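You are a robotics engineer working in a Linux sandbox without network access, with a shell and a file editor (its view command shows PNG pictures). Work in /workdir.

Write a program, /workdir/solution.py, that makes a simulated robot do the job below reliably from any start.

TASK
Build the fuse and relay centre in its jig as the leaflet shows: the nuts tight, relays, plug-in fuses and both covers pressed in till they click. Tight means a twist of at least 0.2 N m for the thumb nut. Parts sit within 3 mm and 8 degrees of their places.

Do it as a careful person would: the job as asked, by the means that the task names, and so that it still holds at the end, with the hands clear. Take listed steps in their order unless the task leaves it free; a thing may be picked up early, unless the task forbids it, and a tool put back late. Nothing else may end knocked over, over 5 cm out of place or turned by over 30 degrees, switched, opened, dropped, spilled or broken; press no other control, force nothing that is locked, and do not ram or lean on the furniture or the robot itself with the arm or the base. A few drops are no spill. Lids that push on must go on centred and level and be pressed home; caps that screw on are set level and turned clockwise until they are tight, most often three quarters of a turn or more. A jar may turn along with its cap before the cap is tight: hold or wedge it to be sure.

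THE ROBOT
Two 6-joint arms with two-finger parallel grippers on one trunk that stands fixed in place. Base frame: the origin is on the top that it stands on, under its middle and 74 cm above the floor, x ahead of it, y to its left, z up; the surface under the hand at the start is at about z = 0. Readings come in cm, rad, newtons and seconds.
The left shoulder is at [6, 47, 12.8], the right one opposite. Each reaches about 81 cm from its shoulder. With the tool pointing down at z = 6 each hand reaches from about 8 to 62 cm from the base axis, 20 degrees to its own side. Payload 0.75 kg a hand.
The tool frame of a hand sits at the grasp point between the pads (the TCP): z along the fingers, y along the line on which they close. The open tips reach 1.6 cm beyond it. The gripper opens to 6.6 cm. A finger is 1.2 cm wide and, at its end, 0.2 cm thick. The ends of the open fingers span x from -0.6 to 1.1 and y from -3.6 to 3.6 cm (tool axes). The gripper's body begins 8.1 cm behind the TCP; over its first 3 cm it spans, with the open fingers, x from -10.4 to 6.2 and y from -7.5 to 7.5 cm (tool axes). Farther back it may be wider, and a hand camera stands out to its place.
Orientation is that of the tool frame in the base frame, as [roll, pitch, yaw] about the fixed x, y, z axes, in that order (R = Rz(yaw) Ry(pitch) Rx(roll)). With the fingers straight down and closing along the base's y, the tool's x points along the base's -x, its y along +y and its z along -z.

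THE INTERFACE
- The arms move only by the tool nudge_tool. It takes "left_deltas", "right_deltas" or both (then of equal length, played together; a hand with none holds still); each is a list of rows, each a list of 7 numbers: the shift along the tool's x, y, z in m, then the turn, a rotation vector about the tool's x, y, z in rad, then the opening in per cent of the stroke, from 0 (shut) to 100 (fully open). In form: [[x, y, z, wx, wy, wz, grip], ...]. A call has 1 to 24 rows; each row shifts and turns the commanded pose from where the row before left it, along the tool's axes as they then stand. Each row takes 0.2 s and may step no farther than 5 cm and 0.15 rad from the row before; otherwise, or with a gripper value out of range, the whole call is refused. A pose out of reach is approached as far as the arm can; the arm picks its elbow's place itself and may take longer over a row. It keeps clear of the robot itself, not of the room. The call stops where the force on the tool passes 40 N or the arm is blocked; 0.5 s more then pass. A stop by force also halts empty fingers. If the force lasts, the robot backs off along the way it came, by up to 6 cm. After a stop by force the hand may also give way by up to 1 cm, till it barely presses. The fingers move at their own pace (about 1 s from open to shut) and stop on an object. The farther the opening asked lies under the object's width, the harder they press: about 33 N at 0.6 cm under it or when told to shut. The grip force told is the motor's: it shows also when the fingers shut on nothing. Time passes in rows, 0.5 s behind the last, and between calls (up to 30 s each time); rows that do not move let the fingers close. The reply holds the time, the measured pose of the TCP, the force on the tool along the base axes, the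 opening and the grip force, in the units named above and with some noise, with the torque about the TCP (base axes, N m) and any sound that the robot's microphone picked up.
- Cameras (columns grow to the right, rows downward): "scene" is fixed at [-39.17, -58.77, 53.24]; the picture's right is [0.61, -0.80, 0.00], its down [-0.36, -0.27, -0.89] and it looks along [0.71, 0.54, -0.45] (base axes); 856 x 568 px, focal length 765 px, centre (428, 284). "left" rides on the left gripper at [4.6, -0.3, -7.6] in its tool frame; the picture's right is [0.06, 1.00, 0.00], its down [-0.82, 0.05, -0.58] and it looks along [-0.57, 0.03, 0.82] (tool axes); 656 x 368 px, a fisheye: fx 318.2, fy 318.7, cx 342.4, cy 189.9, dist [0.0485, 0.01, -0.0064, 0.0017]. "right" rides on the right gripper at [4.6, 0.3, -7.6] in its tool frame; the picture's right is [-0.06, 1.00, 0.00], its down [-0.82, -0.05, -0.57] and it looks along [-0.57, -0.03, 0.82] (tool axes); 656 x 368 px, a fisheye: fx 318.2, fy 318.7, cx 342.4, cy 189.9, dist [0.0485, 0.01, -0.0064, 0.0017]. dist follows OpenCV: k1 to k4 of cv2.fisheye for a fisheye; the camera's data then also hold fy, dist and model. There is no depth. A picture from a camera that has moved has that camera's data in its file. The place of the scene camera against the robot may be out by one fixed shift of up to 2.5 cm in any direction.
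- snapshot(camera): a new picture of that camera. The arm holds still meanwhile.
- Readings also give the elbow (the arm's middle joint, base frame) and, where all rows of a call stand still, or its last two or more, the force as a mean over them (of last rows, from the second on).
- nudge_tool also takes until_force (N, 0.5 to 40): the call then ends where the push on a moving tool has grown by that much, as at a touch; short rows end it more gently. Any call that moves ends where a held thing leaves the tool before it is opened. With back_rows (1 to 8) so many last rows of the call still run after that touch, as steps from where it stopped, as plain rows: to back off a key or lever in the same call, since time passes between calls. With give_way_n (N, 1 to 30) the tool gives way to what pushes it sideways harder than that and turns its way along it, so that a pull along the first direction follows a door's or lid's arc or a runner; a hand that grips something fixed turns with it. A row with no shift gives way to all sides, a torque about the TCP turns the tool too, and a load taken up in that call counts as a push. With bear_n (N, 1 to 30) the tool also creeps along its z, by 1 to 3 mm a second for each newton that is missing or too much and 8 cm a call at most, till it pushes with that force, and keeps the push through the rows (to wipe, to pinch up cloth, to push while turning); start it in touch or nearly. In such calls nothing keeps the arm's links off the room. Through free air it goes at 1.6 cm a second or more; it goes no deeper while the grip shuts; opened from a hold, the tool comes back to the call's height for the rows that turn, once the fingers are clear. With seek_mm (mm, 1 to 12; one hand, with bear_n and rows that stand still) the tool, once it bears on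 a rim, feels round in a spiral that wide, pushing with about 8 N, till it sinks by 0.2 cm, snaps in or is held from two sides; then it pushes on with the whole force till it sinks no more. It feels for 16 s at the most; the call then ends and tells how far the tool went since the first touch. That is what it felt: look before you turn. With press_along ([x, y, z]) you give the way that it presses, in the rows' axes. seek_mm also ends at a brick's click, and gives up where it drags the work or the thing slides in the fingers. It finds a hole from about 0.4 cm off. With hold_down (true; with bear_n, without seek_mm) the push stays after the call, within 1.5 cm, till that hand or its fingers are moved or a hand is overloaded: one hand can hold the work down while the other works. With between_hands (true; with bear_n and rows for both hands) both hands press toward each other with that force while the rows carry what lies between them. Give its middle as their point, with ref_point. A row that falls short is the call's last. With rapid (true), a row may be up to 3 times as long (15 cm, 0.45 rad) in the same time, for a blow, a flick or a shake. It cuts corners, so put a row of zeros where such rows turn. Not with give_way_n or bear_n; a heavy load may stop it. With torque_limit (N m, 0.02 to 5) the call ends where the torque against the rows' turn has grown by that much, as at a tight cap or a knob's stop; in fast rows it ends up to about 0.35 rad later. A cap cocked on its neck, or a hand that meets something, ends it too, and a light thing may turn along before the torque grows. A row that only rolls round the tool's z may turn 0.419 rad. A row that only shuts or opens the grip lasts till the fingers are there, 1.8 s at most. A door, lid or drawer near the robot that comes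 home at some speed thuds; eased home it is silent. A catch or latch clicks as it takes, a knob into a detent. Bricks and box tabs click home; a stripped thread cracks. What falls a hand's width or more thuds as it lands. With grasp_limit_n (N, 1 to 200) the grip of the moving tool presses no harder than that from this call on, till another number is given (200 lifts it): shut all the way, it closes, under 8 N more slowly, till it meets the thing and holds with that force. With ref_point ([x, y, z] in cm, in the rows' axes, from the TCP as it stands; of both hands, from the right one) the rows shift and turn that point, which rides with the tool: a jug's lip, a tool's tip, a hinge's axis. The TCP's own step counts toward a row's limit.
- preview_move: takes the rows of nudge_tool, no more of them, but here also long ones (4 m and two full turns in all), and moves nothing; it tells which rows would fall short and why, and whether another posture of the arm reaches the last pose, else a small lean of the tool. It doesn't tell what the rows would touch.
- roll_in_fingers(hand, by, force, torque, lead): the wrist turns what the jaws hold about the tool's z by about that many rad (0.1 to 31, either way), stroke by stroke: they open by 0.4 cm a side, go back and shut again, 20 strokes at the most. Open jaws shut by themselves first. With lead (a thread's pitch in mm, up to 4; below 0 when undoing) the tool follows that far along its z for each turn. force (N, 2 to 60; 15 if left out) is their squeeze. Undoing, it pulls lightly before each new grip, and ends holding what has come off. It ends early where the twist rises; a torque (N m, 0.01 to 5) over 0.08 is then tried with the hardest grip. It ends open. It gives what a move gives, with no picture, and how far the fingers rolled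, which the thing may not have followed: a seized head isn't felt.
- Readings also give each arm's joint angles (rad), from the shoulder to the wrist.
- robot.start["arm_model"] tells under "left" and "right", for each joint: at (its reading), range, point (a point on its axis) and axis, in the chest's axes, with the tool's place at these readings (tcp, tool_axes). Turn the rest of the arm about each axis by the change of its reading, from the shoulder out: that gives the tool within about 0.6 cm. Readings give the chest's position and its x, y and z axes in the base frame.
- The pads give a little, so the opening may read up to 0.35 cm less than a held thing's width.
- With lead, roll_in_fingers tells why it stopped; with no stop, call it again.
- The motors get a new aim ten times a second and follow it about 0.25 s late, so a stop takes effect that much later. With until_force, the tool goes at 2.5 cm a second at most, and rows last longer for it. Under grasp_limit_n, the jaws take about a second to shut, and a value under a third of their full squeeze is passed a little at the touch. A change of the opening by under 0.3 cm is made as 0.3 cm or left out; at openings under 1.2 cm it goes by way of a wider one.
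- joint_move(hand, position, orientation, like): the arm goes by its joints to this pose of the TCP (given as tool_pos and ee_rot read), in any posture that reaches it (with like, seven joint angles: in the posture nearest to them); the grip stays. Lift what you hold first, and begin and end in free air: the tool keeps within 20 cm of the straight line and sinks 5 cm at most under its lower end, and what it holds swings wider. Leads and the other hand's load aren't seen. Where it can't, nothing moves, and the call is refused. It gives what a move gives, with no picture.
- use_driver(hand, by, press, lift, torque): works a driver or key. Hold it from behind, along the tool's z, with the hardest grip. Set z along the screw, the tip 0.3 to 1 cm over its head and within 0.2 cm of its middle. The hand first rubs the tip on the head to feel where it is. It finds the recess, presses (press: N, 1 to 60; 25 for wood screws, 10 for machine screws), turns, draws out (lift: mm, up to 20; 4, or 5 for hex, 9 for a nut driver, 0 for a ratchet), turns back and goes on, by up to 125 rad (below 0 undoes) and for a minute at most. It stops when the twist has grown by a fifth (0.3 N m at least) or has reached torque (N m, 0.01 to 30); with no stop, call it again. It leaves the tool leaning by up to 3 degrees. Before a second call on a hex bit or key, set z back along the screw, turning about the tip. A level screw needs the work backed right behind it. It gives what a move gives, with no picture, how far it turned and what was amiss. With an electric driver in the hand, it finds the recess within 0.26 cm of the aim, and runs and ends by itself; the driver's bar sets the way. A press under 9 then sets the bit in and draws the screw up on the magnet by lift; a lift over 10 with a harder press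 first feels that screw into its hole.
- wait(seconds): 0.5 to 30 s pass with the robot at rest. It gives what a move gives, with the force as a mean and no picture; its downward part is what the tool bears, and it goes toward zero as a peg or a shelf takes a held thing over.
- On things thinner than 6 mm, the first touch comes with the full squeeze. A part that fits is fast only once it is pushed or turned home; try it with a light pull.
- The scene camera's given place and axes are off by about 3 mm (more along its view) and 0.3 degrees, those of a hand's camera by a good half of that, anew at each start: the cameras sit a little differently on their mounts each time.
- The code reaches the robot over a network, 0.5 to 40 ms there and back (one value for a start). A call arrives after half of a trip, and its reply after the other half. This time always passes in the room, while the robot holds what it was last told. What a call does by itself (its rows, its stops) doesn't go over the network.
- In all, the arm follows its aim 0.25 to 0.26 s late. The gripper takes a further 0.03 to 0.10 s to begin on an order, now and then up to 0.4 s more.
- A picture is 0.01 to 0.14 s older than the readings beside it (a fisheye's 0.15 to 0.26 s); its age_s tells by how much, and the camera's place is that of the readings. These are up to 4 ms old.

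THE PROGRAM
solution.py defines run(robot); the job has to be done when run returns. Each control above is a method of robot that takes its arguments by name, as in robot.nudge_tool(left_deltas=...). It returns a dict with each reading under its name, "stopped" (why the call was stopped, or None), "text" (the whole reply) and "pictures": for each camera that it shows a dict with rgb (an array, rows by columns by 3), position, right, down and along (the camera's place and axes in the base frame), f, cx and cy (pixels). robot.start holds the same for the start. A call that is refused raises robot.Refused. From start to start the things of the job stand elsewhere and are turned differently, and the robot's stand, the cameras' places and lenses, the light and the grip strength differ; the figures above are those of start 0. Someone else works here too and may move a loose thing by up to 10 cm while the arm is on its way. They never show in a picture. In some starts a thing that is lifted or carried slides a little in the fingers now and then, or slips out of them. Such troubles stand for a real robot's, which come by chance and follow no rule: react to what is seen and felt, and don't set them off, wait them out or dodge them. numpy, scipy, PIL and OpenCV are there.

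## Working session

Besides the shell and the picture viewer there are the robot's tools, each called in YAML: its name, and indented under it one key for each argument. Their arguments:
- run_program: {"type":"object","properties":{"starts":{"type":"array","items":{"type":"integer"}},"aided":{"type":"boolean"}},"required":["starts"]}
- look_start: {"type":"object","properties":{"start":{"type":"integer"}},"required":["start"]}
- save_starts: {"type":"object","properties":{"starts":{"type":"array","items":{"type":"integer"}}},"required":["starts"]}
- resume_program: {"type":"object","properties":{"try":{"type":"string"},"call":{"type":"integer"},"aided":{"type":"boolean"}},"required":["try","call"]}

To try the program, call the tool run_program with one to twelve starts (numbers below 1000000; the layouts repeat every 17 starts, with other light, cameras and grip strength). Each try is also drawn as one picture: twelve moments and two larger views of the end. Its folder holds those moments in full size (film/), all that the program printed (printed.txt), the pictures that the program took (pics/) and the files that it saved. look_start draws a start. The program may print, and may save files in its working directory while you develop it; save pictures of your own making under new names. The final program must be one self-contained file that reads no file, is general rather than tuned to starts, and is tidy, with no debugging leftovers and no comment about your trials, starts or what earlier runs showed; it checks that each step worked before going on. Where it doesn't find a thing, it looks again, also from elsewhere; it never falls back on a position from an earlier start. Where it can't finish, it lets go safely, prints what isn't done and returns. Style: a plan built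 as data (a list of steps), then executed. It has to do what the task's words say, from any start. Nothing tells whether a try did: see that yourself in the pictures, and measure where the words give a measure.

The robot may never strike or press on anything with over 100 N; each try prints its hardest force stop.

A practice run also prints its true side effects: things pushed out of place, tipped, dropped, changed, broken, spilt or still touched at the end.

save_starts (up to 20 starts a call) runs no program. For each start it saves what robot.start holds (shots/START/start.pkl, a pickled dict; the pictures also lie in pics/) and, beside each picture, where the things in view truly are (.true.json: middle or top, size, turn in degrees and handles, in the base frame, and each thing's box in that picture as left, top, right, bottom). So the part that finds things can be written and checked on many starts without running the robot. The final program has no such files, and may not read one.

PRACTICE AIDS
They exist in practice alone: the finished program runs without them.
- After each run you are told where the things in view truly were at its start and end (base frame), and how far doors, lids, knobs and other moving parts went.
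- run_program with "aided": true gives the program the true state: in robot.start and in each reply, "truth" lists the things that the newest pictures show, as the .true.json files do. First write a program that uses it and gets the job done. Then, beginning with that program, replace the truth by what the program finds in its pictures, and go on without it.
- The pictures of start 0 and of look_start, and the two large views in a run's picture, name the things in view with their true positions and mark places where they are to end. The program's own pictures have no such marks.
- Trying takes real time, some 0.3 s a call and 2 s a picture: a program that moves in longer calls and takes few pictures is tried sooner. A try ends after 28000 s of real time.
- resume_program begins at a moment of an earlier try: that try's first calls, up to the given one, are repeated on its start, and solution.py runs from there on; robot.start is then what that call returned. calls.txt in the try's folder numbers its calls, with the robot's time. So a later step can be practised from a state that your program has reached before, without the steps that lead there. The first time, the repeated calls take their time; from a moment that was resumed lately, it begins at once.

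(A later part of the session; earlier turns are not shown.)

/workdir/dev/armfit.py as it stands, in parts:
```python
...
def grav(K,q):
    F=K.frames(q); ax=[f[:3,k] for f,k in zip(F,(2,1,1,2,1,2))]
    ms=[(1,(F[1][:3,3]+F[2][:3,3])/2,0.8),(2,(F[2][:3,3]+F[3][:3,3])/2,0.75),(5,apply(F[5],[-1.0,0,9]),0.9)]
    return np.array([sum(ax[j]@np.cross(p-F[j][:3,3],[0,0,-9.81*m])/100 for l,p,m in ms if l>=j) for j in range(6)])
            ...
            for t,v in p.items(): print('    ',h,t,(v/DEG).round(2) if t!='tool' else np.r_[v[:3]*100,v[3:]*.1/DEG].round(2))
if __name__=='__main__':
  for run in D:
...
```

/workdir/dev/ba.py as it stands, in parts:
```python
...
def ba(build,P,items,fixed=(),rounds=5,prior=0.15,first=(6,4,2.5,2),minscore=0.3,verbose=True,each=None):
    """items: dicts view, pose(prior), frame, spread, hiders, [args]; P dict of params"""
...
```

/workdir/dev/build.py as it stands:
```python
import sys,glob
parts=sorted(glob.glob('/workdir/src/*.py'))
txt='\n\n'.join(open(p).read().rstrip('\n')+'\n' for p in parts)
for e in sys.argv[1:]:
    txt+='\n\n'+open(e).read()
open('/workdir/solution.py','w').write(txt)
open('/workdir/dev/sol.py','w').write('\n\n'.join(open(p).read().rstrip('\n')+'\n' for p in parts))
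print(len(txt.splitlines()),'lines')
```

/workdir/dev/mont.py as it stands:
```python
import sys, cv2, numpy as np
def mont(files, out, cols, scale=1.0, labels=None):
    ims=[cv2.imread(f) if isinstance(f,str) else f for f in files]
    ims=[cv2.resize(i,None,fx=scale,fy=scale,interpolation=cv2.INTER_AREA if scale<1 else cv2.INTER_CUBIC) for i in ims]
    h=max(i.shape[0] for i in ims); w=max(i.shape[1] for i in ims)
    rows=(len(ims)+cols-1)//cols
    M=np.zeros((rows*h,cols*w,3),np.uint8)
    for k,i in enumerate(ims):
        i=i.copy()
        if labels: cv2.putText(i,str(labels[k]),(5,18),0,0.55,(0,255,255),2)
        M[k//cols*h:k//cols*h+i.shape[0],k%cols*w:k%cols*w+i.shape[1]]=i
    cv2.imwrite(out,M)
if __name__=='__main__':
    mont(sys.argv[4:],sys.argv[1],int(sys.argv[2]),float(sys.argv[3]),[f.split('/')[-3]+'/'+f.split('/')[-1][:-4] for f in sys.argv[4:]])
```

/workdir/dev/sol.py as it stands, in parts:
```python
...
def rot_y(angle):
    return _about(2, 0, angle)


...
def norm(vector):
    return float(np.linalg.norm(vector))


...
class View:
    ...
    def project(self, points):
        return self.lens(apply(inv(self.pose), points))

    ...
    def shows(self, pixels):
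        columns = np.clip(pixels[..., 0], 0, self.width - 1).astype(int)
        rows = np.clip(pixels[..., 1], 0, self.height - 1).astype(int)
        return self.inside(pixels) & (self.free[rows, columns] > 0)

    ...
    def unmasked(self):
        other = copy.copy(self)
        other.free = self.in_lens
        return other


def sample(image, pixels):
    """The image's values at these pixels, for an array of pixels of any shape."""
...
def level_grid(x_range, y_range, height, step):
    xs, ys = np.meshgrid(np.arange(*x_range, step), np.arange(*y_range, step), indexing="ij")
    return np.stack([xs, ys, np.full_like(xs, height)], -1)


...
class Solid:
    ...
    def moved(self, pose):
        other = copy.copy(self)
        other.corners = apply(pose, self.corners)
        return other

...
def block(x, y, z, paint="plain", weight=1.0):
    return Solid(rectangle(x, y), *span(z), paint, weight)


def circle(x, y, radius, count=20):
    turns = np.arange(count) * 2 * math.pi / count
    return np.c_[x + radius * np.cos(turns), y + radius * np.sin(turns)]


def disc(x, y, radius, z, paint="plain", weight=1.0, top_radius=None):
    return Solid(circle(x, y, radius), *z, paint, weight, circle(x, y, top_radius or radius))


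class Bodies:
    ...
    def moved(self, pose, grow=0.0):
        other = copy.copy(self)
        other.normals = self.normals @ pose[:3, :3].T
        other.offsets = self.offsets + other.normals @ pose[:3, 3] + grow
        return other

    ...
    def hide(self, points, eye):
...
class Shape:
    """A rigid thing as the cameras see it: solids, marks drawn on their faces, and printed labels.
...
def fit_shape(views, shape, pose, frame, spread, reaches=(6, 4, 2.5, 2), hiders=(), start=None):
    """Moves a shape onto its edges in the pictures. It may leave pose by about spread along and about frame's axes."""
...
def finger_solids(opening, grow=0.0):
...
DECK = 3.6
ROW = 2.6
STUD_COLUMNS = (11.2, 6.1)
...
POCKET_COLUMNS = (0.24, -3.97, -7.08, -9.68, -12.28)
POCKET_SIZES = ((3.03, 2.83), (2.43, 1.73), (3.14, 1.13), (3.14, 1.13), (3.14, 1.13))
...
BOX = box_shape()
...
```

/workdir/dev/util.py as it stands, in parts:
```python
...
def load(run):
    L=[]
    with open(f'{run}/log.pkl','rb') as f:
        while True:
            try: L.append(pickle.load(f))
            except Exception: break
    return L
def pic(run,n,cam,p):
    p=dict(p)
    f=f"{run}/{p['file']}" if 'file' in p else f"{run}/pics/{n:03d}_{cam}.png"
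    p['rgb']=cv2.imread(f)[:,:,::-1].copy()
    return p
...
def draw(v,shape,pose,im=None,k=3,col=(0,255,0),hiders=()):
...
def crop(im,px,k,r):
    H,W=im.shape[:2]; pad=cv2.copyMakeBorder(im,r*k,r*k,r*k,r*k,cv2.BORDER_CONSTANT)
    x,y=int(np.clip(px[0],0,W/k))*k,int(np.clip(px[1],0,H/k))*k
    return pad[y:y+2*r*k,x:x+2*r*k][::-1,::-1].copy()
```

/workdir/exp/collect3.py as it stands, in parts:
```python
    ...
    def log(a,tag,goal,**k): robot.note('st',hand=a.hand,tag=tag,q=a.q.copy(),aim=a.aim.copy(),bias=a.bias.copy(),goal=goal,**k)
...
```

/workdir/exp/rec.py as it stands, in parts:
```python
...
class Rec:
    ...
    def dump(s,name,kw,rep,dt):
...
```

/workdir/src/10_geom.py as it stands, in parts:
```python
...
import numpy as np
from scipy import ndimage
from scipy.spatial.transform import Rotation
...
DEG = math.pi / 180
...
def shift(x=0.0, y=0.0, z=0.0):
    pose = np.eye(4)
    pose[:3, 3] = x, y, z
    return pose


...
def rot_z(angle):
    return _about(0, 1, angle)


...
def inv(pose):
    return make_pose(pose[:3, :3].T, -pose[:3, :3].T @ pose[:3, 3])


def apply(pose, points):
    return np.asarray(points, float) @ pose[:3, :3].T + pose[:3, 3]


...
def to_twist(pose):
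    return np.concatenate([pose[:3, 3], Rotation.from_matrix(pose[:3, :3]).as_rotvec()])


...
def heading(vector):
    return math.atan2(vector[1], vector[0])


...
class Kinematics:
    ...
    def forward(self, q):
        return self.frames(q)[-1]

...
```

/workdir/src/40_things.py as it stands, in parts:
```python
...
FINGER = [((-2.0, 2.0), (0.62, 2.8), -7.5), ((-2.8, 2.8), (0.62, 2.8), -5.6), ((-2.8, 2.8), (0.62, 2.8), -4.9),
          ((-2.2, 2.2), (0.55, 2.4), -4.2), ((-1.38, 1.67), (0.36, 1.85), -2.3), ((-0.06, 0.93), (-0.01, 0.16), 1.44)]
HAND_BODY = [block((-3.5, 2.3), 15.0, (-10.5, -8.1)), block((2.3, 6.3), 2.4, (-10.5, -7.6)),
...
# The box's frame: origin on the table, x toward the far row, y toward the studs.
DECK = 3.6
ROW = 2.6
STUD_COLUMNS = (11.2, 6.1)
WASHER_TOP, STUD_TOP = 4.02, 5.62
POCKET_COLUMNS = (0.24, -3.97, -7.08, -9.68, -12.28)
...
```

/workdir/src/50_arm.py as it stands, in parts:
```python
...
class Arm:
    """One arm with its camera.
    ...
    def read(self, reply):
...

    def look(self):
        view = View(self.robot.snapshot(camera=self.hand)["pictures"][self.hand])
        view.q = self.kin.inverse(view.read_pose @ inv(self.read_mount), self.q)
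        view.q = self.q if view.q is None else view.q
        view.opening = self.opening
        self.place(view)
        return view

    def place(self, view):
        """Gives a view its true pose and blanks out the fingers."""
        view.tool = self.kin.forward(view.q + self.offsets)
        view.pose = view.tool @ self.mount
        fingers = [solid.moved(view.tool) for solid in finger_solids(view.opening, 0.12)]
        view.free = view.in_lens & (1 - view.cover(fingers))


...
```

```bash
cd /workdir; export OMP_NUM_THREADS=1 OPENBLAS_NUM_THREADS=1
sed -i 's/^from scipy import ndimage/from scipy import ndimage, optimize/' src/10_geom.py
cat > src/60_calib.py <<'E'
# ---------------------------------------------------------------- calibrating the arms on the fuse box

def find_fingers(arm, views):
    """Corrects the camera's place on the hand by where the open fingers show in it."""
    fingers = Shape(finger_solids(views[0].opening), step=0.2)
    views = [view.unmasked() for view in views]
    for view in views:
        view.pose = arm.read_mount
    spread = [0.4, 0.4, 0.4, 0.002, 0.002, 0.002]
    starts = [shift(x, y, z) for x in (-0.25, 0.25) for y in (-0.3, 0.0, 0.3) for z in (-0.3, 0.3)]
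    rough = max((fit_shape(views[:2], fingers, np.eye(4), np.eye(4), spread, (10, 5, 3), start=start)
                 for start in starts), key=lambda fit: fit.score)
    fit = fit_shape(views, fingers, np.eye(4), np.eye(4), spread, (4, 2.5, 2), start=rough.pose)
    if fit.score > 0.5:
        arm.mount = inv(fit.pose) @ arm.read_mount
    return fit


def relief(grey, known):
    """What is lighter or darker than its surroundings, where the picture is known."""
    def blur(image, width):
        return cv2.GaussianBlur(image * known, (0, 0), width) / (cv2.GaussianBlur(known, (0, 0), width) + 1e-3)

    level = np.log(grey + 8).astype(np.float32)
    return np.clip(blur(level, 1.0) - blur(level, 5.0), -0.6, 0.6) * known


def box_sketch(yaw, step):
    """The box's top in shades of grey, as a level picture would show it."""
    x, y, _ = np.moveaxis(apply(rot_z(-yaw), level_grid((-12, 12), (-17, 17), 0.0, step)), -1, 0)
    x = np.abs(x)
    grey = np.where((x < 5.3) & (np.abs(y) < 13.9), 60.0, 110.0)
    grey[(x < 5.2) & (np.abs(y - 3.05) < 0.38)] = 20
    for column, (length, width) in zip(POCKET_COLUMNS, POCKET_SIZES):
        grey[(np.abs(x - ROW) < length / 2) & (np.abs(y - column) < width / 2)] = 22
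        grey[(x < 0.8) & (np.abs(y - column) < 0.5)] = 115
    for column in STUD_COLUMNS:
        grey[np.hypot(x - ROW, y - column) < 0.95] = 130
    grey[(np.abs(x - ROW) < 0.35) & (np.abs(y - 8.7) < 1.15)] = 115
    return relief(grey, np.ones(grey.shape, np.float32)) * ((x < 6.0) & (np.abs(y) < 14.5)).astype(np.float32)


def fit_box(view, guess, loose=False, hiders=()):
    frame = guess @ shift(z=DECK)
    if loose:
        return fit_shape([view], BOX, guess, frame, [1.5, 1.5, 1.5, 0.08, 0.08, 0.08], (12, 8, 5, 3, 2, 2), hiders)
    return fit_shape([view], BOX, guess, frame, [0.3, 0.3, 0.3, 0.01, 0.01, 0.01], (6, 3, 2, 2), hiders)


def search_box(view):
    """Looks for the box all over a picture."""
    step, matches = 0.2, []
    sketches = [(yaw, box_sketch(yaw, step)) for yaw in np.arange(-32, 33, 4) * DEG]
    for height in (DECK - 1.5, DECK, DECK + 1.5):
        grid = level_grid((8, 56), (-36, 36), height, step)
        pixels = view.project(grid)
        picture = relief(sample(view.grey, pixels), view.shows(pixels).astype(np.float32))
        for yaw, sketch in sketches:
            _, match, _, (column, row) = cv2.minMaxLoc(cv2.matchTemplate(picture, sketch, cv2.TM_CCORR))
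            matches.append((match, shift(*(grid[row, column] + (12, 17, -DECK))) @ rot_z(yaw)))
    matches.sort(key=lambda match: -match[0])
    return max((fit_box(view, pose, loose=True) for _, pose in matches[:4]), key=lambda fit: fit.score)


def calibrate(sightings, box):
    """Finds the box's pose and each arm's offsets from sightings: (arm, joint readings, the box in the camera)."""
    arms = list({arm.hand: arm for arm, _, _ in sightings}.values())
    mounts = [arm.mount for arm in arms]
    prior = np.array([0.025, 0.015, 0.02, 0.05, 0.04, 0.05, 0.08, 0.08, 0.08])

    def unpack(values):
        return shift(*values[:2]) @ rot_z(values[2]), values[3:].reshape(-1, 9)

    def errors(values):
        pose, own = unpack(values)
        rows = [(own / prior).ravel()]
        for arm, q, seen in sightings:
            i = arms.index(arm)
            tool = pose @ inv(seen) @ inv(shift(*own[i, 6:]) @ mounts[i])
            rows.append(to_twist(inv(arm.kin.forward(q + own[i, :6])) @ tool) / [0.06, 0.06, 0.06, 0.004, 0.004, 0.003])
        return np.concatenate(rows)

    first = np.concatenate([box[:2, 3], [heading(box[:, 0])]] + [np.append(arm.offsets, np.zeros(3)) for arm in arms])
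    result = optimize.least_squares(errors, first, loss="soft_l1", f_scale=2.0, x_scale="jac", max_nfev=30)
    box, own = unpack(result.x)
    for arm, mount, values in zip(arms, mounts, own):
        arm.offsets, arm.mount = values[:6], shift(*values[6:]) @ mount
    return box, float(np.median(np.abs(result.fun[own.size:])))
E
python3 dev/build.py; cat > dev/replay.py <<'E'
import sys; sys.path.insert(0,'/workdir/dev')
from util import *; from sol import *
def start_of(run):
    L=load(run); st=dict(L[0][3]); st['pictures']={c:pic(run,0,c,p) for c,p in st['pictures'].items()}
    class R: start=st
    return R,L
def arms_views(run):
    R,L=start_of(run); A={h:Arm(R,h) for h in('left','right')}; V=[]
    for n,name,kw,rep,dt in L:
        if 'left_tool_pos' in rep:
            for a in A.values(): a.read(rep)
        if name=='snapshot' and kw['camera']!='scene':
            h=kw['camera']; a=A[h]
            class Rb:
                def snapshot(s,camera): return {'pictures':{h:pic(run,n,h,rep['pictures'][h])}}
            a.robot=Rb(); v=a.look(); v.n=n; v.hand=h; v.arm=a; v.truth=rep.get('truth'); v.tag=None; v.dq=v.q-a.q; V.append(v)
        if name=='note:tag' and V: V[-1].tag=kw['tag']
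    return A,V
def calibrated(run):
    A,V=arms_views(run); C=pickle.load(open('/workdir/data/calib.pkl','rb'))[run]
    for h,a in A.items(): a.offsets,a.mount=C[h]
    for v in V: v.arm.place(v)
    return A,V,C['box']
def truth_of(V):
    T={}
    for v in V:
        for t in v.truth or []:
            if 'centre' in t: T[(t['name'],tuple(t['centre']))]=t
    return list(T.values())
import glob
RUNS=['runs/007_start1']+sorted(glob.glob('runs/008_*'),key=lambda r:int(r.split('start')[1]))
E
cat > dev/tcal.py <<'E'
from replay import *
import time
out={}
for run in RUNS:
    A,V=arms_views(run); S=[]; t=time.time()
    for h,a in A.items():
        W=[v for v in V if v.hand==h and v.tag=='box']
        f=find_fingers(a,W); m0=a.mount.copy(); a.m0=m0; a.fs=f.score
        for v in W: a.place(v)
        fs=[search_box(v) for v in W]
        for v,f in zip(W,fs):
            if f.score>0.55: S.append((a,v.q,inv(v.pose)@f.pose)); box=f.pose
        a.sc=np.array([f.score for f in fs]).round(2)
    box,e=calibrate(S,box)
    print(run[5:],'box',box[:2,3].round(1),round(heading(box[:,0])/DEG,1),'e',round(e,2),'t',round(time.time()-t))
    for h,a in A.items(): print('   ',round(a.fs,2),a.sc,(a.offsets/DEG).round(1),'fing',((a.m0-a.read_mount)[:3,3]*10).round(1),'then',((a.mount-a.m0)[:3,3]*10).round(1))
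    out[run]={'box':box,**{h:(a.offsets,a.mount) for h,a in A.items()}}
print('dq',np.abs([v.dq for v in V]).max(0))
pickle.dump(out,open('data/calib.pkl','wb'))
E
time python3 dev/tcal.py
```

```text
823 lines
007_start1 box [30.8 -7.1] -0.5 e 1.85 t 7
    0.71 [0.76 0.79 0.69 0.73 0.71 0.75 0.23] [-0.  -0.1 -0.7 -0.6 -1.5 -2.5] fing [-0.3 -1.5 -0.4] then [-2.8 -0.7  4.5]
    0.61 [0.78 0.81 0.77 0.69 0.69 0.69 0.76] [-0.6 -0.5  0.6  0.3  0.3  1.3] fing [ 3.  -1.7  0.9] then [-4.1  1.5  2. ]
008_start0 box [31.1  3.2] 0.2 e 1.31 t 7
    0.7 [0.81 0.83 0.76 0.76 0.71 0.77 0.75] [ 2.  -0.6  0.  -3.4  0.2 -1.3] fing [ 0.3 -0.4 -1.7] then [-3.3  0.4  4.3]
    0.65 [0.73 0.72 0.72 0.69 0.66 0.7  0.75] [-0.8 -0.  -0.6  2.6 -0.3  1. ] fing [ 4.3 -0.5  0.5] then [-5.  -0.6  3.9]
008_start2 box [31.1  2.8] -0.1 e 1.72 t 7
    0.68 [0.82 0.82 0.76 0.76 0.74 0.77 0.76] [ 1.7 -0.8 -0.1 -4.7 -0.6 -2.1] fing [ 0.4 -1.2 -3.2] then [-2.5 -0.4  4.5]
    0.63 [0.73 0.72 0.73 0.68 0.68 0.71 0.78] [-0.1 -0.3 -0.  -0.1 -1.5 -1.3] fing [-1.5  1.3  1.4] then [-2.6 -1.4  4.6]
008_start3 box [30.1  2.9] 0.0 e 2.43 t 8
    0.66 [0.82 0.83 0.79 0.79 0.71 0.76 0.76] [ 0.5 -0.4 -0.4 -1.   1.7  1.4] fing [-0.1  1.9  0.4] then [-4.  -0.4  6.4]
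    0.65 [0.79 0.78 0.77 0.73 0.75 0.75 0.85] [ 0.9 -0.6  0.3 -1.2 -0.   0. ] fing [2.9 1.5 0.6] then [-3.1 -0.1  3.4]
008_start5 box [30.9  2.6] -0.9 e 1.26 t 7
    0.65 [0.79 0.77 0.71 0.74 0.71 0.72 0.72] [-0.8 -0.5 -0.   0.1 -2.4  2. ] fing [-2.3  1.3  1.2] then [-1.1  0.8  2.9]
    0.59 [0.74 0.71 0.71 0.69 0.66 0.69 0.77] [-1.8 -0.6  0.4  1.6  1.3  4.9] fing [ 2.4 -0.   1.1] then [-2.6  2.5  3.4]
008_start6 box [30.4 -7.1] 0.8 e 1.63 t 7
    0.69 [0.74 0.77 0.7  0.7  0.63 0.75 0.19] [ 1.4  0.2 -1.2 -2.5  2.7  0.4] fing [ 0.6 -0.6 -1.6] then [-3.  -0.8  5. ]
    0.63 [0.76 0.8  0.75 0.68 0.69 0.68 0.73] [ 1.3 -0.4  0.3 -2.8 -0.7  0.1] fing [ 3.9 -2.3 -3.3] then [-4.1  1.5  3.6]
008_start7 box [30.7 -7.4] 0.4 e 1.52 t 7
    0.68 [0.75 0.38 0.71 0.7  0.31 0.76 0.7 ] [ 2.8 -0.7 -1.3 -6.2  2.7 -0.7] fing [ 3.3 -0.1 -3.8] then [-6.7  0.1  8.3]
    0.58 [0.77 0.8  0.74 0.67 0.7  0.67 0.75] [ 1.6  0.4 -0.3 -4.6 -1.   0.7] fing [ 2.2  1.4 -3.2] then [-1.  -1.   2.5]
008_start8 box [30.7 -2. ] 0.0 e 1.89 t 7
    0.69 [0.78 0.76 0.75 0.74 0.64 0.76 0.69] [-0.  -0.6 -0.1  0.1 -0.5  2.8] fing [ 2.1  1.3 -1.4] then [-3.5  0.   6.8]
    0.67 [0.81 0.82 0.8  0.76 0.79 0.75 0.84] [ 0.1 -0.1  0.  -0.7 -0.4  0.3] fing [ 2.7 -0.8 -0.6] then [-3.6  1.2  3.3]
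008_start9 box [30.2  3.1] -0.7 e 1.89 t 7
    0.6 [0.75 0.75 0.65 0.73 0.67 0.72 0.65] [-1.8 -0.3  0.7  4.5 -1.4 -1.1] fing [-2.5  0.2  3. ] then [-2.4  0.6  3.5]
    0.68 [0.79 0.77 0.81 0.74 0.75 0.76 0.83] [-0.8 -0.6 -0.1  1.1  2.   3.6] fing [ 0.2 -1.6  0.8] then [-3.3  2.3  4.4]
008_start11 box [31.  -7.4] -0.4 e 1.3 t 7
    0.7 [0.77 0.78 0.72 0.7  0.63 0.73 0.66] [ 1.3 -0.  -0.2 -3.9 -1.1  1.2] fing [ 0.1  1.5 -2.5] then [-3.  -0.2  3.5]
    0.64 [0.78 0.8  0.77 0.71 0.7  0.72 0.76] [ 0.5 -0.2 -0.2 -1.8 -0.6 -0.2] fing [0.2 1.1 1.3] then [-3.9 -1.4  3.3]
008_start12 box [30.3  3.2] 0.2 e 1.91 t 7
    0.65 [0.77 0.79 0.72 0.75 0.66 0.75 0.69] [ 0.4 -0.3 -0.1  0.2  1.4  0.7] fing [-3.1 -1.6  1.4] then [-2.4  0.9  4. ]
    0.66 [0.76 0.75 0.77 0.71 0.7  0.74 0.82] [ 0.  -0.1 -0.   0.1  0.5  1.3] fing [ 4.2 -1.3 -0.8] then [-4.2  2.   3.8]
008_start13 box [30.6 -7.2] -0.5 e 1.4 t 7
    0.72 [0.76 0.76 0.69 0.7  0.61 0.71 0.18] [-0.2  0.3 -0.9 -0.2 -0.8  3.8] fing [-2.  -1.6  2.7] then [-2.2 -0.8  3.3]
    0.68 [0.78 0.78 0.78 0.72 0.66 0.72 0.74] [-2.  -0.6  0.4  3.4  0.8  1. ] fing [-0.8 -0.4  1.8] then [-1.  -0.7  2.6]
008_start15 box [30.5 -2.3] -0.7 e 1.62 t 7
    0.66 [0.77 0.76 0.72 0.72 0.66 0.74 0.7 ] [ 0.1 -0.3  0.2 -1.3 -1.2  1.2] fing [ 2.3 -0.  -1.2] then [-3.4 -0.4  4. ]
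    0.6 [0.79 0.8  0.75 0.73 0.75 0.72 0.81] [ 0.3 -0.4  0.4 -1.4 -0.5  1.1] fing [ 1.9  0.6 -0.3] then [-3.9 -0.2  5.5]
dq [0.009 0.011 0.017 0.013 0.007 0.019]
real	1m41.647s
user	1m39.382s
sys	0m0.956s
```

```bash
cd /workdir; export OMP_NUM_THREADS=1 OPENBLAS_NUM_THREADS=1; cat > tmp/f.py <<'E'
import sys; sys.path.insert(0,'dev')
from replay import *
from armfit import grav
A,V=arms_views('runs/008_start3')
for v in V[:12]: print(v.n,(v.dq*1000).round())
L=load('runs/008_start3')
for n,name,kw,rep,dt in L[:22]:
    if name=='nudge_tool': print(n,len(list(kw.values())[0]),rep['time'],round(dt,1),rep['stopped'])
    if name=='snapshot': print('  ',rep['text'][:200],rep['taken'],rep['pictures'][kw['camera']].get('age_s'))
D={}
for run in RUNS:
    A,V,box=calibrated(run); D[run]=[]
    for h,a in A.items():
        a.mount=a.read_mount; find_fingers(a,[v for v in V if v.hand==h and v.tag=='box'])
    for v in V:
        if v.tag=='box':
            f=fit_box(v,box,True)
            if f.score>.6: D[run].append(dict(h=v.hand,q=v.q,seen=inv(v.pose)@f.pose,X=v.arm.mount,X0=v.arm.read_mount,K=v.arm.kin,dq=v.dq,g=grav(v.arm.kin,v.q)))
pickle.dump(D,open('data/sight.pkl','wb'))
E
python3 tmp/f.py
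```

```text
6 [ 1. -1.  1. -2. -0. -0.]
8 [ 1. -2.  2. -0.  1. -0.]
10 [ 0. -1.  1.  2.  0.  2.]
12 [ 2. -1.  2. -1. -1.  3.]
14 [ 1.  2. -3.  1.  2.  1.]
16 [ 1.  0. -1.  2.  0. -1.]
19 [ 1.  1. -2. -2.  1.  1.]
70 [ 1. -1.  1. -1.  0. -1.]
72 [ 2.  0. -1. -1.  2. -1.]
74 [ 0.  1. -2.  0.  2. -1.]
76 [ 1.  0. -0. -1.  1.  0.]
78 [ 1.  2. -2.  0.  2.  0.]
2 10 3.7 1.9 None
4 16 8.4 2.8 None
5 18 12.6 3.8 None
   taken  0.213
7 7 14.5 1.6 None
   taken  0.227
9 9 16.8 2.0 None
   taken  0.23
11 7 18.8 1.5 None
   taken  0.234
```

```bash
cd /workdir; export OMP_NUM_THREADS=1 OPENBLAS_NUM_THREADS=1; cat > dev/gfit.py <<'E'
import sys; sys.path.insert(0,'dev')
from replay import *
D=pickle.load(open('data/sight.pkl','rb')); C=pickle.load(open('data/calib.pkl','rb'))
def fit(run,terms,usedq=0,prior=0.08):
    box=C[run]['box']; H=['left','right']
    def res(x,raw=False):
        g=dict(zip(terms,x[21:])); B=shift(x[0],x[1],g.get('z',0))@rot_z(x[2]); own=x[3:21].reshape(2,9); R=[]
        for d in D[run]:
            o=own[H.index(d['h'])]; q=d['q']-usedq*d['dq']+o[:6]
            for j in range(1,6): q[j]+=g.get(f'c{j}',0)*d['g'][j]/100
            c=inv(d['seen']); c[:3,3]=(c[:3,3]-[0,0,DECK])*(1+g.get('s',0))+[0,0,DECK]
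            T=B@c@inv(shift(*(o[6:]+[g.get('mx',0),0,g.get('mz',0)]))@d['X']); R.append(to_twist(inv(d['K'].forward(q))@T))
        R=np.array(R)
        return R if raw else np.r_[(R/[.06,.06,.06,.004,.004,.003]).ravel(),(own/[.025,.015,.02,.05,.04,.05,prior,prior,prior]).ravel(),x[21:]*.3]
    x0=np.r_[box[:2,3],0,C[run]['left'][0],0,0,0,C[run]['right'][0],0,0,0,np.zeros(len(terms))]
    o=optimize.least_squares(res,x0,loss='soft_l1',f_scale=2,x_scale='jac',max_nfev=12); R=res(o.x,True)
    return np.r_[o.cost,o.x[21:]],np.sqrt((R**2).mean(0))*[10,10,10,57,57,57],o.x[3:21].reshape(2,9)
if __name__=='__main__':
  for terms,u in ((['z'],0),(['z'],1),(['z','s'],0),(['z','mx','mz'],0),(['z','s','mx','mz'],0),(['z','s','mx','mz','c2','c3','c4'],0)):
    O=[fit(r,terms,u) for r in RUNS[:8]]
    print(terms,u,np.mean([o[0] for o in O],0),'sd',np.std([o[0] for o in O],0),'\n    rms',np.mean([o[1] for o in O],0).round(2),'mean own',(np.mean([o[2] for o in O],(0,1))*([57]*6+[10]*3)).round(1))
E
time python3 dev/gfit.py
```

```text
['z'] 0 [362.065   1.144] sd [81.14   0.333] 
    rms [2.88 3.96 1.49 0.52 0.96 1.31] mean own [ 0.5 -0.8 -1.  -1.4  1.   0.5 -3.1  0.1  0.6]
['z'] 1 [354.186   1.154] sd [80.215  0.353] 
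    rms [2.9  3.93 1.47 0.52 0.95 1.29] mean own [ 0.4 -0.8 -1.  -1.4  1.   0.4 -2.6  0.   0.8]
['z', 's'] 0 [357.355   0.827   0.014] sd [81.691  0.295  0.005] 
    rms [2.73 3.8  1.81 0.5  0.93 1.36] mean own [ 0.5 -0.9 -0.6 -1.4  0.8  0.5 -2.4  0.1 -0.2]
['z', 'mx', 'mz'] 0 [348.97    0.835  -0.423   0.298] sd [80.463  0.345  0.058  0.11 ] 
    rms [2.89 3.91 1.47 0.51 0.95 1.33] mean own [ 0.5 -0.8 -0.9 -1.4  0.9  0.5 -0.   0.1  0. ]
['z', 's', 'mx', 'mz'] 0 [348.346   0.809  -0.001  -0.425   0.319] sd [80.308  0.357  0.009  0.102  0.17 ] 
    rms [2.87 3.92 1.44 0.52 0.95 1.33] mean own [ 0.5 -0.8 -0.9 -1.4  0.9  0.5 -0.   0.1  0. ]
['z', 's', 'mx', 'mz', 'c2', 'c3', 'c4'] 0 [315.197   0.115   0.001  -0.467   0.782  -0.078   5.041   3.639] sd [67.862  0.238  0.009  0.103  0.252  0.195  1.776  1.38 ] 
    rms [2.87 4.06 1.47 0.42 0.63 1.31] mean own [ 0.5 -0.6 -0.6 -1.4  0.7  0.6 -0.   0.1  0. ]
real	0m14.374s
user	0m14.353s
sys	0m0.016s
```

```bash
cd /workdir; export OMP_NUM_THREADS=1 OPENBLAS_NUM_THREADS=1; python3 - <<'E'
s=open('src/50_arm.py').read()
s=s.replace('''    def look(self):
''','''    def look(self):
        self.read(self.robot.wait(seconds=0.5))
''')
open('src/50_arm.py','w').write(s)
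s=open('dev/replay.py').read()
s=s.replace("            class Rb:\n","            class Rb:\n                def wait(s,seconds): return a.reply\n")
open('dev/replay.py','w').write(s)
E
python3 dev/build.py; cat > tmp/f.py <<'E'
import sys; sys.path.insert(0,'dev')
from replay import *
from armfit import grav
D={}; C=pickle.load(open('data/calib.pkl','rb'))
for run in ('runs/005_start0','runs/005_start17','runs/005_start34','runs/005_start4'):
    A,V=arms_views(run); D[run]=[]; S=[]
    for h,a in A.items():
        W=[v for v in V if v.hand==h]
        print(find_fingers(a,W[:8]).score,((a.mount-a.read_mount)[:3,3]*10).round(1)); a.m0=a.mount.copy()
        for v in W:
            a.place(v); f=search_box(v)
            if f.score>.62 and f.seen>150:
                D[run].append(dict(h=v.hand,q=v.q,seen=inv(v.pose)@f.pose,X=a.mount,X0=a.read_mount,K=a.kin,dq=v.dq,g=grav(a.kin,v.q))); S.append((a,v.q,inv(v.pose)@f.pose)); box=f.pose
    box,e=calibrate(S,box); print(run,len(S),e)
    C[run]={'box':box,**{h:(a.offsets,a.mount) for h,a in A.items()}}
pickle.dump(C,open('data/calib.pkl','wb')); pickle.dump(D,open('data/sight.pkl','wb'))
E
python3 tmp/f.py; sed -i 's/for r in RUNS\[:8\]/for r in D/' dev/gfit.py; python3 dev/gfit.py
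```

```text
824 lines
0.6232240371811878 [ 0.3 -0.4 -1.7]
0.5842303921580138 [ 4.3 -0.5  0.4]
runs/005_start0 48 0.4444507561780055
0.5708423461029107 [-2.  -0.2  0.6]
0.5522956823548612 [ 0.7  0.3 -1.1]
runs/005_start17 48 0.453608602506569
0.5344678223629051 [ 3.5  0.7 -3.7]
0.6264112059903486 [ 5.7 -1.7 -1.4]
runs/005_start34 43 0.5951256571532799
0.6620782924340466 [ 2.7 -1.4 -4.3]
0.5631286522010053 [ 1.9 -1.4 -2.7]
runs/005_start4 39 0.4835083334727792
['z'] 0 [78.895  0.413] sd [16.137  0.058] 
    rms [0.41 0.52 0.45 0.2  0.21 0.09] mean own [ 0.5 -0.2 -0.2 -0.1 -0.4  0.4 -1.  -0.1  0.1]
['z'] 1 [79.679  0.362] sd [7.604 0.078] 
    rms [0.41 0.5  0.46 0.21 0.22 0.1 ] mean own [ 0.5 -0.2 -0.2 -0.2 -0.3  0.4 -0.7  0.   0.6]
['z', 's'] 0 [78.536  0.424 -0.002] sd [15.807  0.064  0.001] 
    rms [0.41 0.51 0.45 0.2  0.21 0.09] mean own [ 0.5 -0.2 -0.2 -0.1 -0.4  0.4 -1.2 -0.1  0.2]
['z', 'mx', 'mz'] 0 [76.994  0.401 -0.108  0.015] sd [16.391  0.065  0.077  0.028] 
    rms [0.42 0.51 0.45 0.2  0.21 0.09] mean own [ 0.5 -0.2 -0.2 -0.1 -0.4  0.4 -0.  -0.1  0. ]
['z', 's', 'mx', 'mz'] 0 [75.821  0.396 -0.004 -0.144  0.083] sd [15.724  0.068  0.002  0.077  0.039] 
    rms [0.42 0.5  0.44 0.2  0.21 0.09] mean own [ 0.5 -0.2 -0.2 -0.1 -0.4  0.4 -0.  -0.1  0. ]
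['z', 's', 'mx', 'mz', 'c2', 'c3', 'c4'] 0 [69.193  0.56  -0.003 -0.122 -0.061 -0.122 -0.855 -1.101] sd [15.549  0.099  0.001  0.072  0.061  0.152  0.11   0.418] 
    rms [0.41 0.47 0.45 0.2  0.18 0.08] mean own [ 0.5 -0.2  0.  -0.2 -0.3  0.4 -0.  -0.1 -0. ]
```

```bash
cd /workdir; export OMP_NUM_THREADS=1 OPENBLAS_NUM_THREADS=1
python3 - <<'E'
s=open('src/40_things.py').read()
s=s.replace("DECK = 3.6","DECK = 4.0").replace("4.02, 5.62","4.42, 6.02").replace("2.65","3.05").replace("0.75","1.2").replace("2.13","2.53")
s=s.replace("((-1.38, 1.67), (0.36, 1.85), -2.3), ((-0.06, 0.93),","((-1.49, 1.56), (0.36, 1.85), -2.3), ((-0.17, 0.82),")
open('src/40_things.py','w').write(s)
s=open('src/60_calib.py').read()
s=s.replace("0.08, 0.08, 0.08])\n\n    def unpack","0.06, 0.06, 0.06])\n\n    def unpack")
open('src/60_calib.py','w').write(s)
E
python3 dev/build.py; python3 tmp/f.py | grep runs; cat > dev/baparts.py <<'E'
from replay import *
from ba import ba
C=pickle.load(open('data/calib.pkl','rb')); C['runs/006_start17']=C['runs/005_start17']; pickle.dump(C,open('data/calib.pkl','wb'))
A,V6,box=calibrated('runs/006_start17'); V6=[v for v in V6 if v.n>60]
A,V5,box=calibrated('runs/005_start17')
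class O:
    def __init__(s,p): s.__dict__=p
def plug(paint):
    def build(p):
        a=O(p); S=[block(a.x,a.y,(a.zb,a.zt),paint)]
        for u in(1,-1):
            if 'px' in p:
                for w in(1,-1): S.append(block((w*a.px-a.pw/2,w*a.px+a.pw/2),(u*a.py-a.pt/2,u*a.py+a.pt/2),(a.zp,a.zb),'plain',.7))
            else: S.append(block(a.pw,(u*a.py-a.pt/2,u*a.py+a.pt/2),(a.zp,a.zb),'plain',.7))
        return Shape(S,step=0.2037)
    return build
def strip(paint):
    def build(p):
        a=O(p); S=[block(a.x,a.y,(a.zb,a.zt),paint)]; M=[]
        for u in(1,-1):
            S+=[disc(u*a.p,0,a.r,(a.t0,a.t1)),block((u*a.x/2,u*a.p),a.nw,(a.t0,a.t1))]; M.append((circle(u*a.p,0,a.h),a.t1,'plain',1))
        return Shape(S,M,step=0.2037)
    return build
def bus(p):
    a=O(p); S=[block(a.w,a.bl,(a.zt-a.th,a.zt),'copper')]; M=[]
    for u in(1,-1):
        S+=[disc(0,u*a.p,a.r,(a.zb,a.zb+a.th),'copper'),block(a.w,(u*a.bl/2,u*a.p),(a.zb,a.zb+a.th),'copper'),block(a.w,(u*a.bl/2,u*(a.bl/2-a.th)),(a.zb,a.zt-a.th),'copper')]
        M.append((circle(0,u*a.p,a.h),a.zb+a.th,'plain',1))
    return Shape(S,M,step=0.2037)
def nut(p):
    a=O(p); return Shape([disc(0,0,a.r,(a.zh,a.zt),'red'),disc(0,0,a.rh,(a.zb,a.zh))],[(circle(0,0,a.h),a.zt,'dark',1)],step=0.2037)
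LIE=rot_y(math.pi/2); I=np.eye(4)
FU=dict(x=.9,y=2.9,zt=1.7,zb=-.45,zp=-1.7,pw=.08,py=.8,pt=.8)
jobs={'yellow':(plug('yellow'),FU,[42.6,6.3,.45],LIE,('zt','pw')),'green':(plug('green'),FU,[40.8,0,.45],LIE,('zt','pw')),'blue':(plug('blue'),FU,[35.1,-18.1,.45],LIE,('zt','pw')),
 'power':(plug('dark'),dict(x=2.6,y=2.8,zt=1.8,zb=-.7,zp=-1.8,px=.6,py=.8,pw=.5,pt=.1),[17.6,-14.7,1.3],LIE,('zt',)),
 'micro':(plug('plain'),dict(x=1.5,y=2.2,zt=1.75,zb=-.65,zp=-1.75,px=.35,py=.6,pw=.4,pt=.1),[20.9,-5.7,.75],LIE,('zt',)),
 'purple':(strip('purple'),dict(x=2.6,y=1.6,zb=-.7,zt=.7,p=2.55,r=.9,t0=-.7,t1=-.55,nw=1.4,h=.45),[18.1,18.9,.7],I,('zt',)),
 'white':(strip('bright'),dict(x=2.6,y=1.6,zb=-.7,zt=.7,p=2.55,r=.9,t0=-.7,t1=-.55,nw=1.4,h=.45),[43,19.3,.7],I,('zt',)),
 'bus':(bus,dict(w=1.6,bl=1.6,zt=.7,zb=-.7,th=.2,p=2.6,r=1,h=.45),[37.4,42.6,2],I,('zt',)),
 'nut':(nut,dict(r=1.3,zt=1.05,zh=-.2,zb=-1.05,rh=.7,h=.4),[33.9,48.7,1.05],I,('zt',))}
ims=[]
for name,(build,P,c,rest,fixed) in jobs.items():
    c=np.array(c,float); W=[v for v in V6+V5 if v.shows(v.project(c+np.array([[2,0,0],[-2,0,0],[0,2,0],[0,-2,0]]))).all() and not BOX.bodies.moved(box).hide(c[None],v.pose[:3,3])[0]]
    W=sorted(W,key=lambda v:norm(v.pose[:3,3]-c))[:(5 if name in('bus','nut','purple','micro') else 9)]
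    S=build(P); sp=[.5,.5,.3,.2,.2,.3]
    f=max((fit_shape(W[:3],S,shift(*c)@rot_z(y*DEG)@rest,shift(*c),sp,(12,8,5,3)) for y in range(0,360,15)),key=lambda f:f.score)
    for k in range(2):
        f=fit_shape(W,build(P),f.pose,shift(*c),sp,(5,3,2))
        items=[dict(view=v,pose=f.pose,frame=shift(*c),spread=[.05,.05,.05,.005,.005,.005]) for v in W]
        if k: print(name,len(W),'score',round(f.score,2),'centre',f.pose[:3,3]-c,'axes z',f.pose[2,:3])
        import io,contextlib
        with contextlib.redirect_stdout(sys.stdout if k else io.StringIO()): P=ba(build,P,items,fixed=fixed,rounds=4,first=(4,2.5,2),verbose=False,minscore=.2)
    ims+=[crop(draw(it['view'],it['S'],it['fit'],k=3),it['view'].project(c),3,60 if name not in('bus','purple') else 80) for it in items[:3:2]]
mont([cv2.resize(i,(300,300)) for i in ims],'tmp/a.png',6)
E
time python3 dev/baparts.py
```

```text
824 lines
runs/005_start0 48 0.41010299729382466
runs/005_start17 48 0.39358832321820436
runs/005_start34 43 0.5335534453762966
runs/005_start4 40 0.4770684771459551
yellow 9 score 0.75 centre [0.516 0.076 0.415] axes z [-1.     0.008 -0.027]
{'x': 0.8, 'y': 2.91, 'zt': 1.7, 'zb': -0.47, 'zp': -1.66, 'pw': 0.08, 'py': 0.82, 'pt': 0.79}
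green 9 score 0.6 centre [ 0.62  -0.017  0.411] axes z [-1.     0.017 -0.004]
{'x': 0.8, 'y': 2.88, 'zt': 1.7, 'zb': -0.41, 'zp': -1.6, 'pw': 0.08, 'py': 0.82, 'pt': 0.8}
blue 9 score 0.57 centre [ 0.684 -0.038  0.405] axes z [-0.999  0.016 -0.036]
{'x': 0.79, 'y': 2.9, 'zt': 1.7, 'zb': -0.41, 'zp': -1.56, 'pw': 0.08, 'py': 0.85, 'pt': 0.79}
power 9 score 0.45 centre [ 0.586 -0.073  0.396] axes z [-0.996  0.005 -0.084]
{'x': 2.57, 'y': 2.77, 'zt': 1.8, 'zb': -0.73, 'zp': -1.71, 'px': 0.48, 'py': 0.84, 'pw': 0.2, 'pt': 0.21}
micro 5 score 0.53 centre [ 0.539 -0.091  0.4  ] axes z [-1.     0.008 -0.025]
{'x': 1.49, 'y': 2.21, 'zt': 1.75, 'zb': -0.66, 'zp': -1.64, 'px': 0.26, 'py': 0.63, 'pw': 0.46, 'pt': 0.05}
purple 5 score 0.45 centre [ 0.457 -0.154  0.155] axes z [-0.107  0.051  0.993]
{'x': 2.63, 'y': 1.63, 'zb': -0.53, 'zt': 0.7, 'p': 2.51, 'r': 0.88, 't0': -0.49, 't1': -0.34, 'nw': 1.4, 'h': 0.44}
white 9 score 0.53 centre [0.526 0.046 0.349] axes z [0.022 0.436 0.9  ]
{'x': 2.6, 'y': 1.32, 'zb': -0.94, 'zt': 0.7, 'p': 2.5, 'r': 0.67, 't0': -0.65, 't1': -0.66, 'nw': 0.81, 'h': 0.42}
bus 5 score 0.49 centre [ 0.236 -0.067  0.26 ] axes z [-0.233  0.152  0.961]
{'w': 1.57, 'bl': 1.78, 'zt': 0.7, 'zb': -0.6, 'th': 0.24, 'p': 2.6, 'r': 0.98, 'h': 0.45}
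nut 5 score 0.61 centre [ 0.12  -0.077  0.288] axes z [-0.026  0.12   0.992]
{'r': 1.31, 'zt': 1.05, 'zh': -0.07, 'zb': -0.95, 'rh': 0.71, 'h': 0.42}
real	0m12.145s
user	0m11.966s
sys	0m0.192s
```

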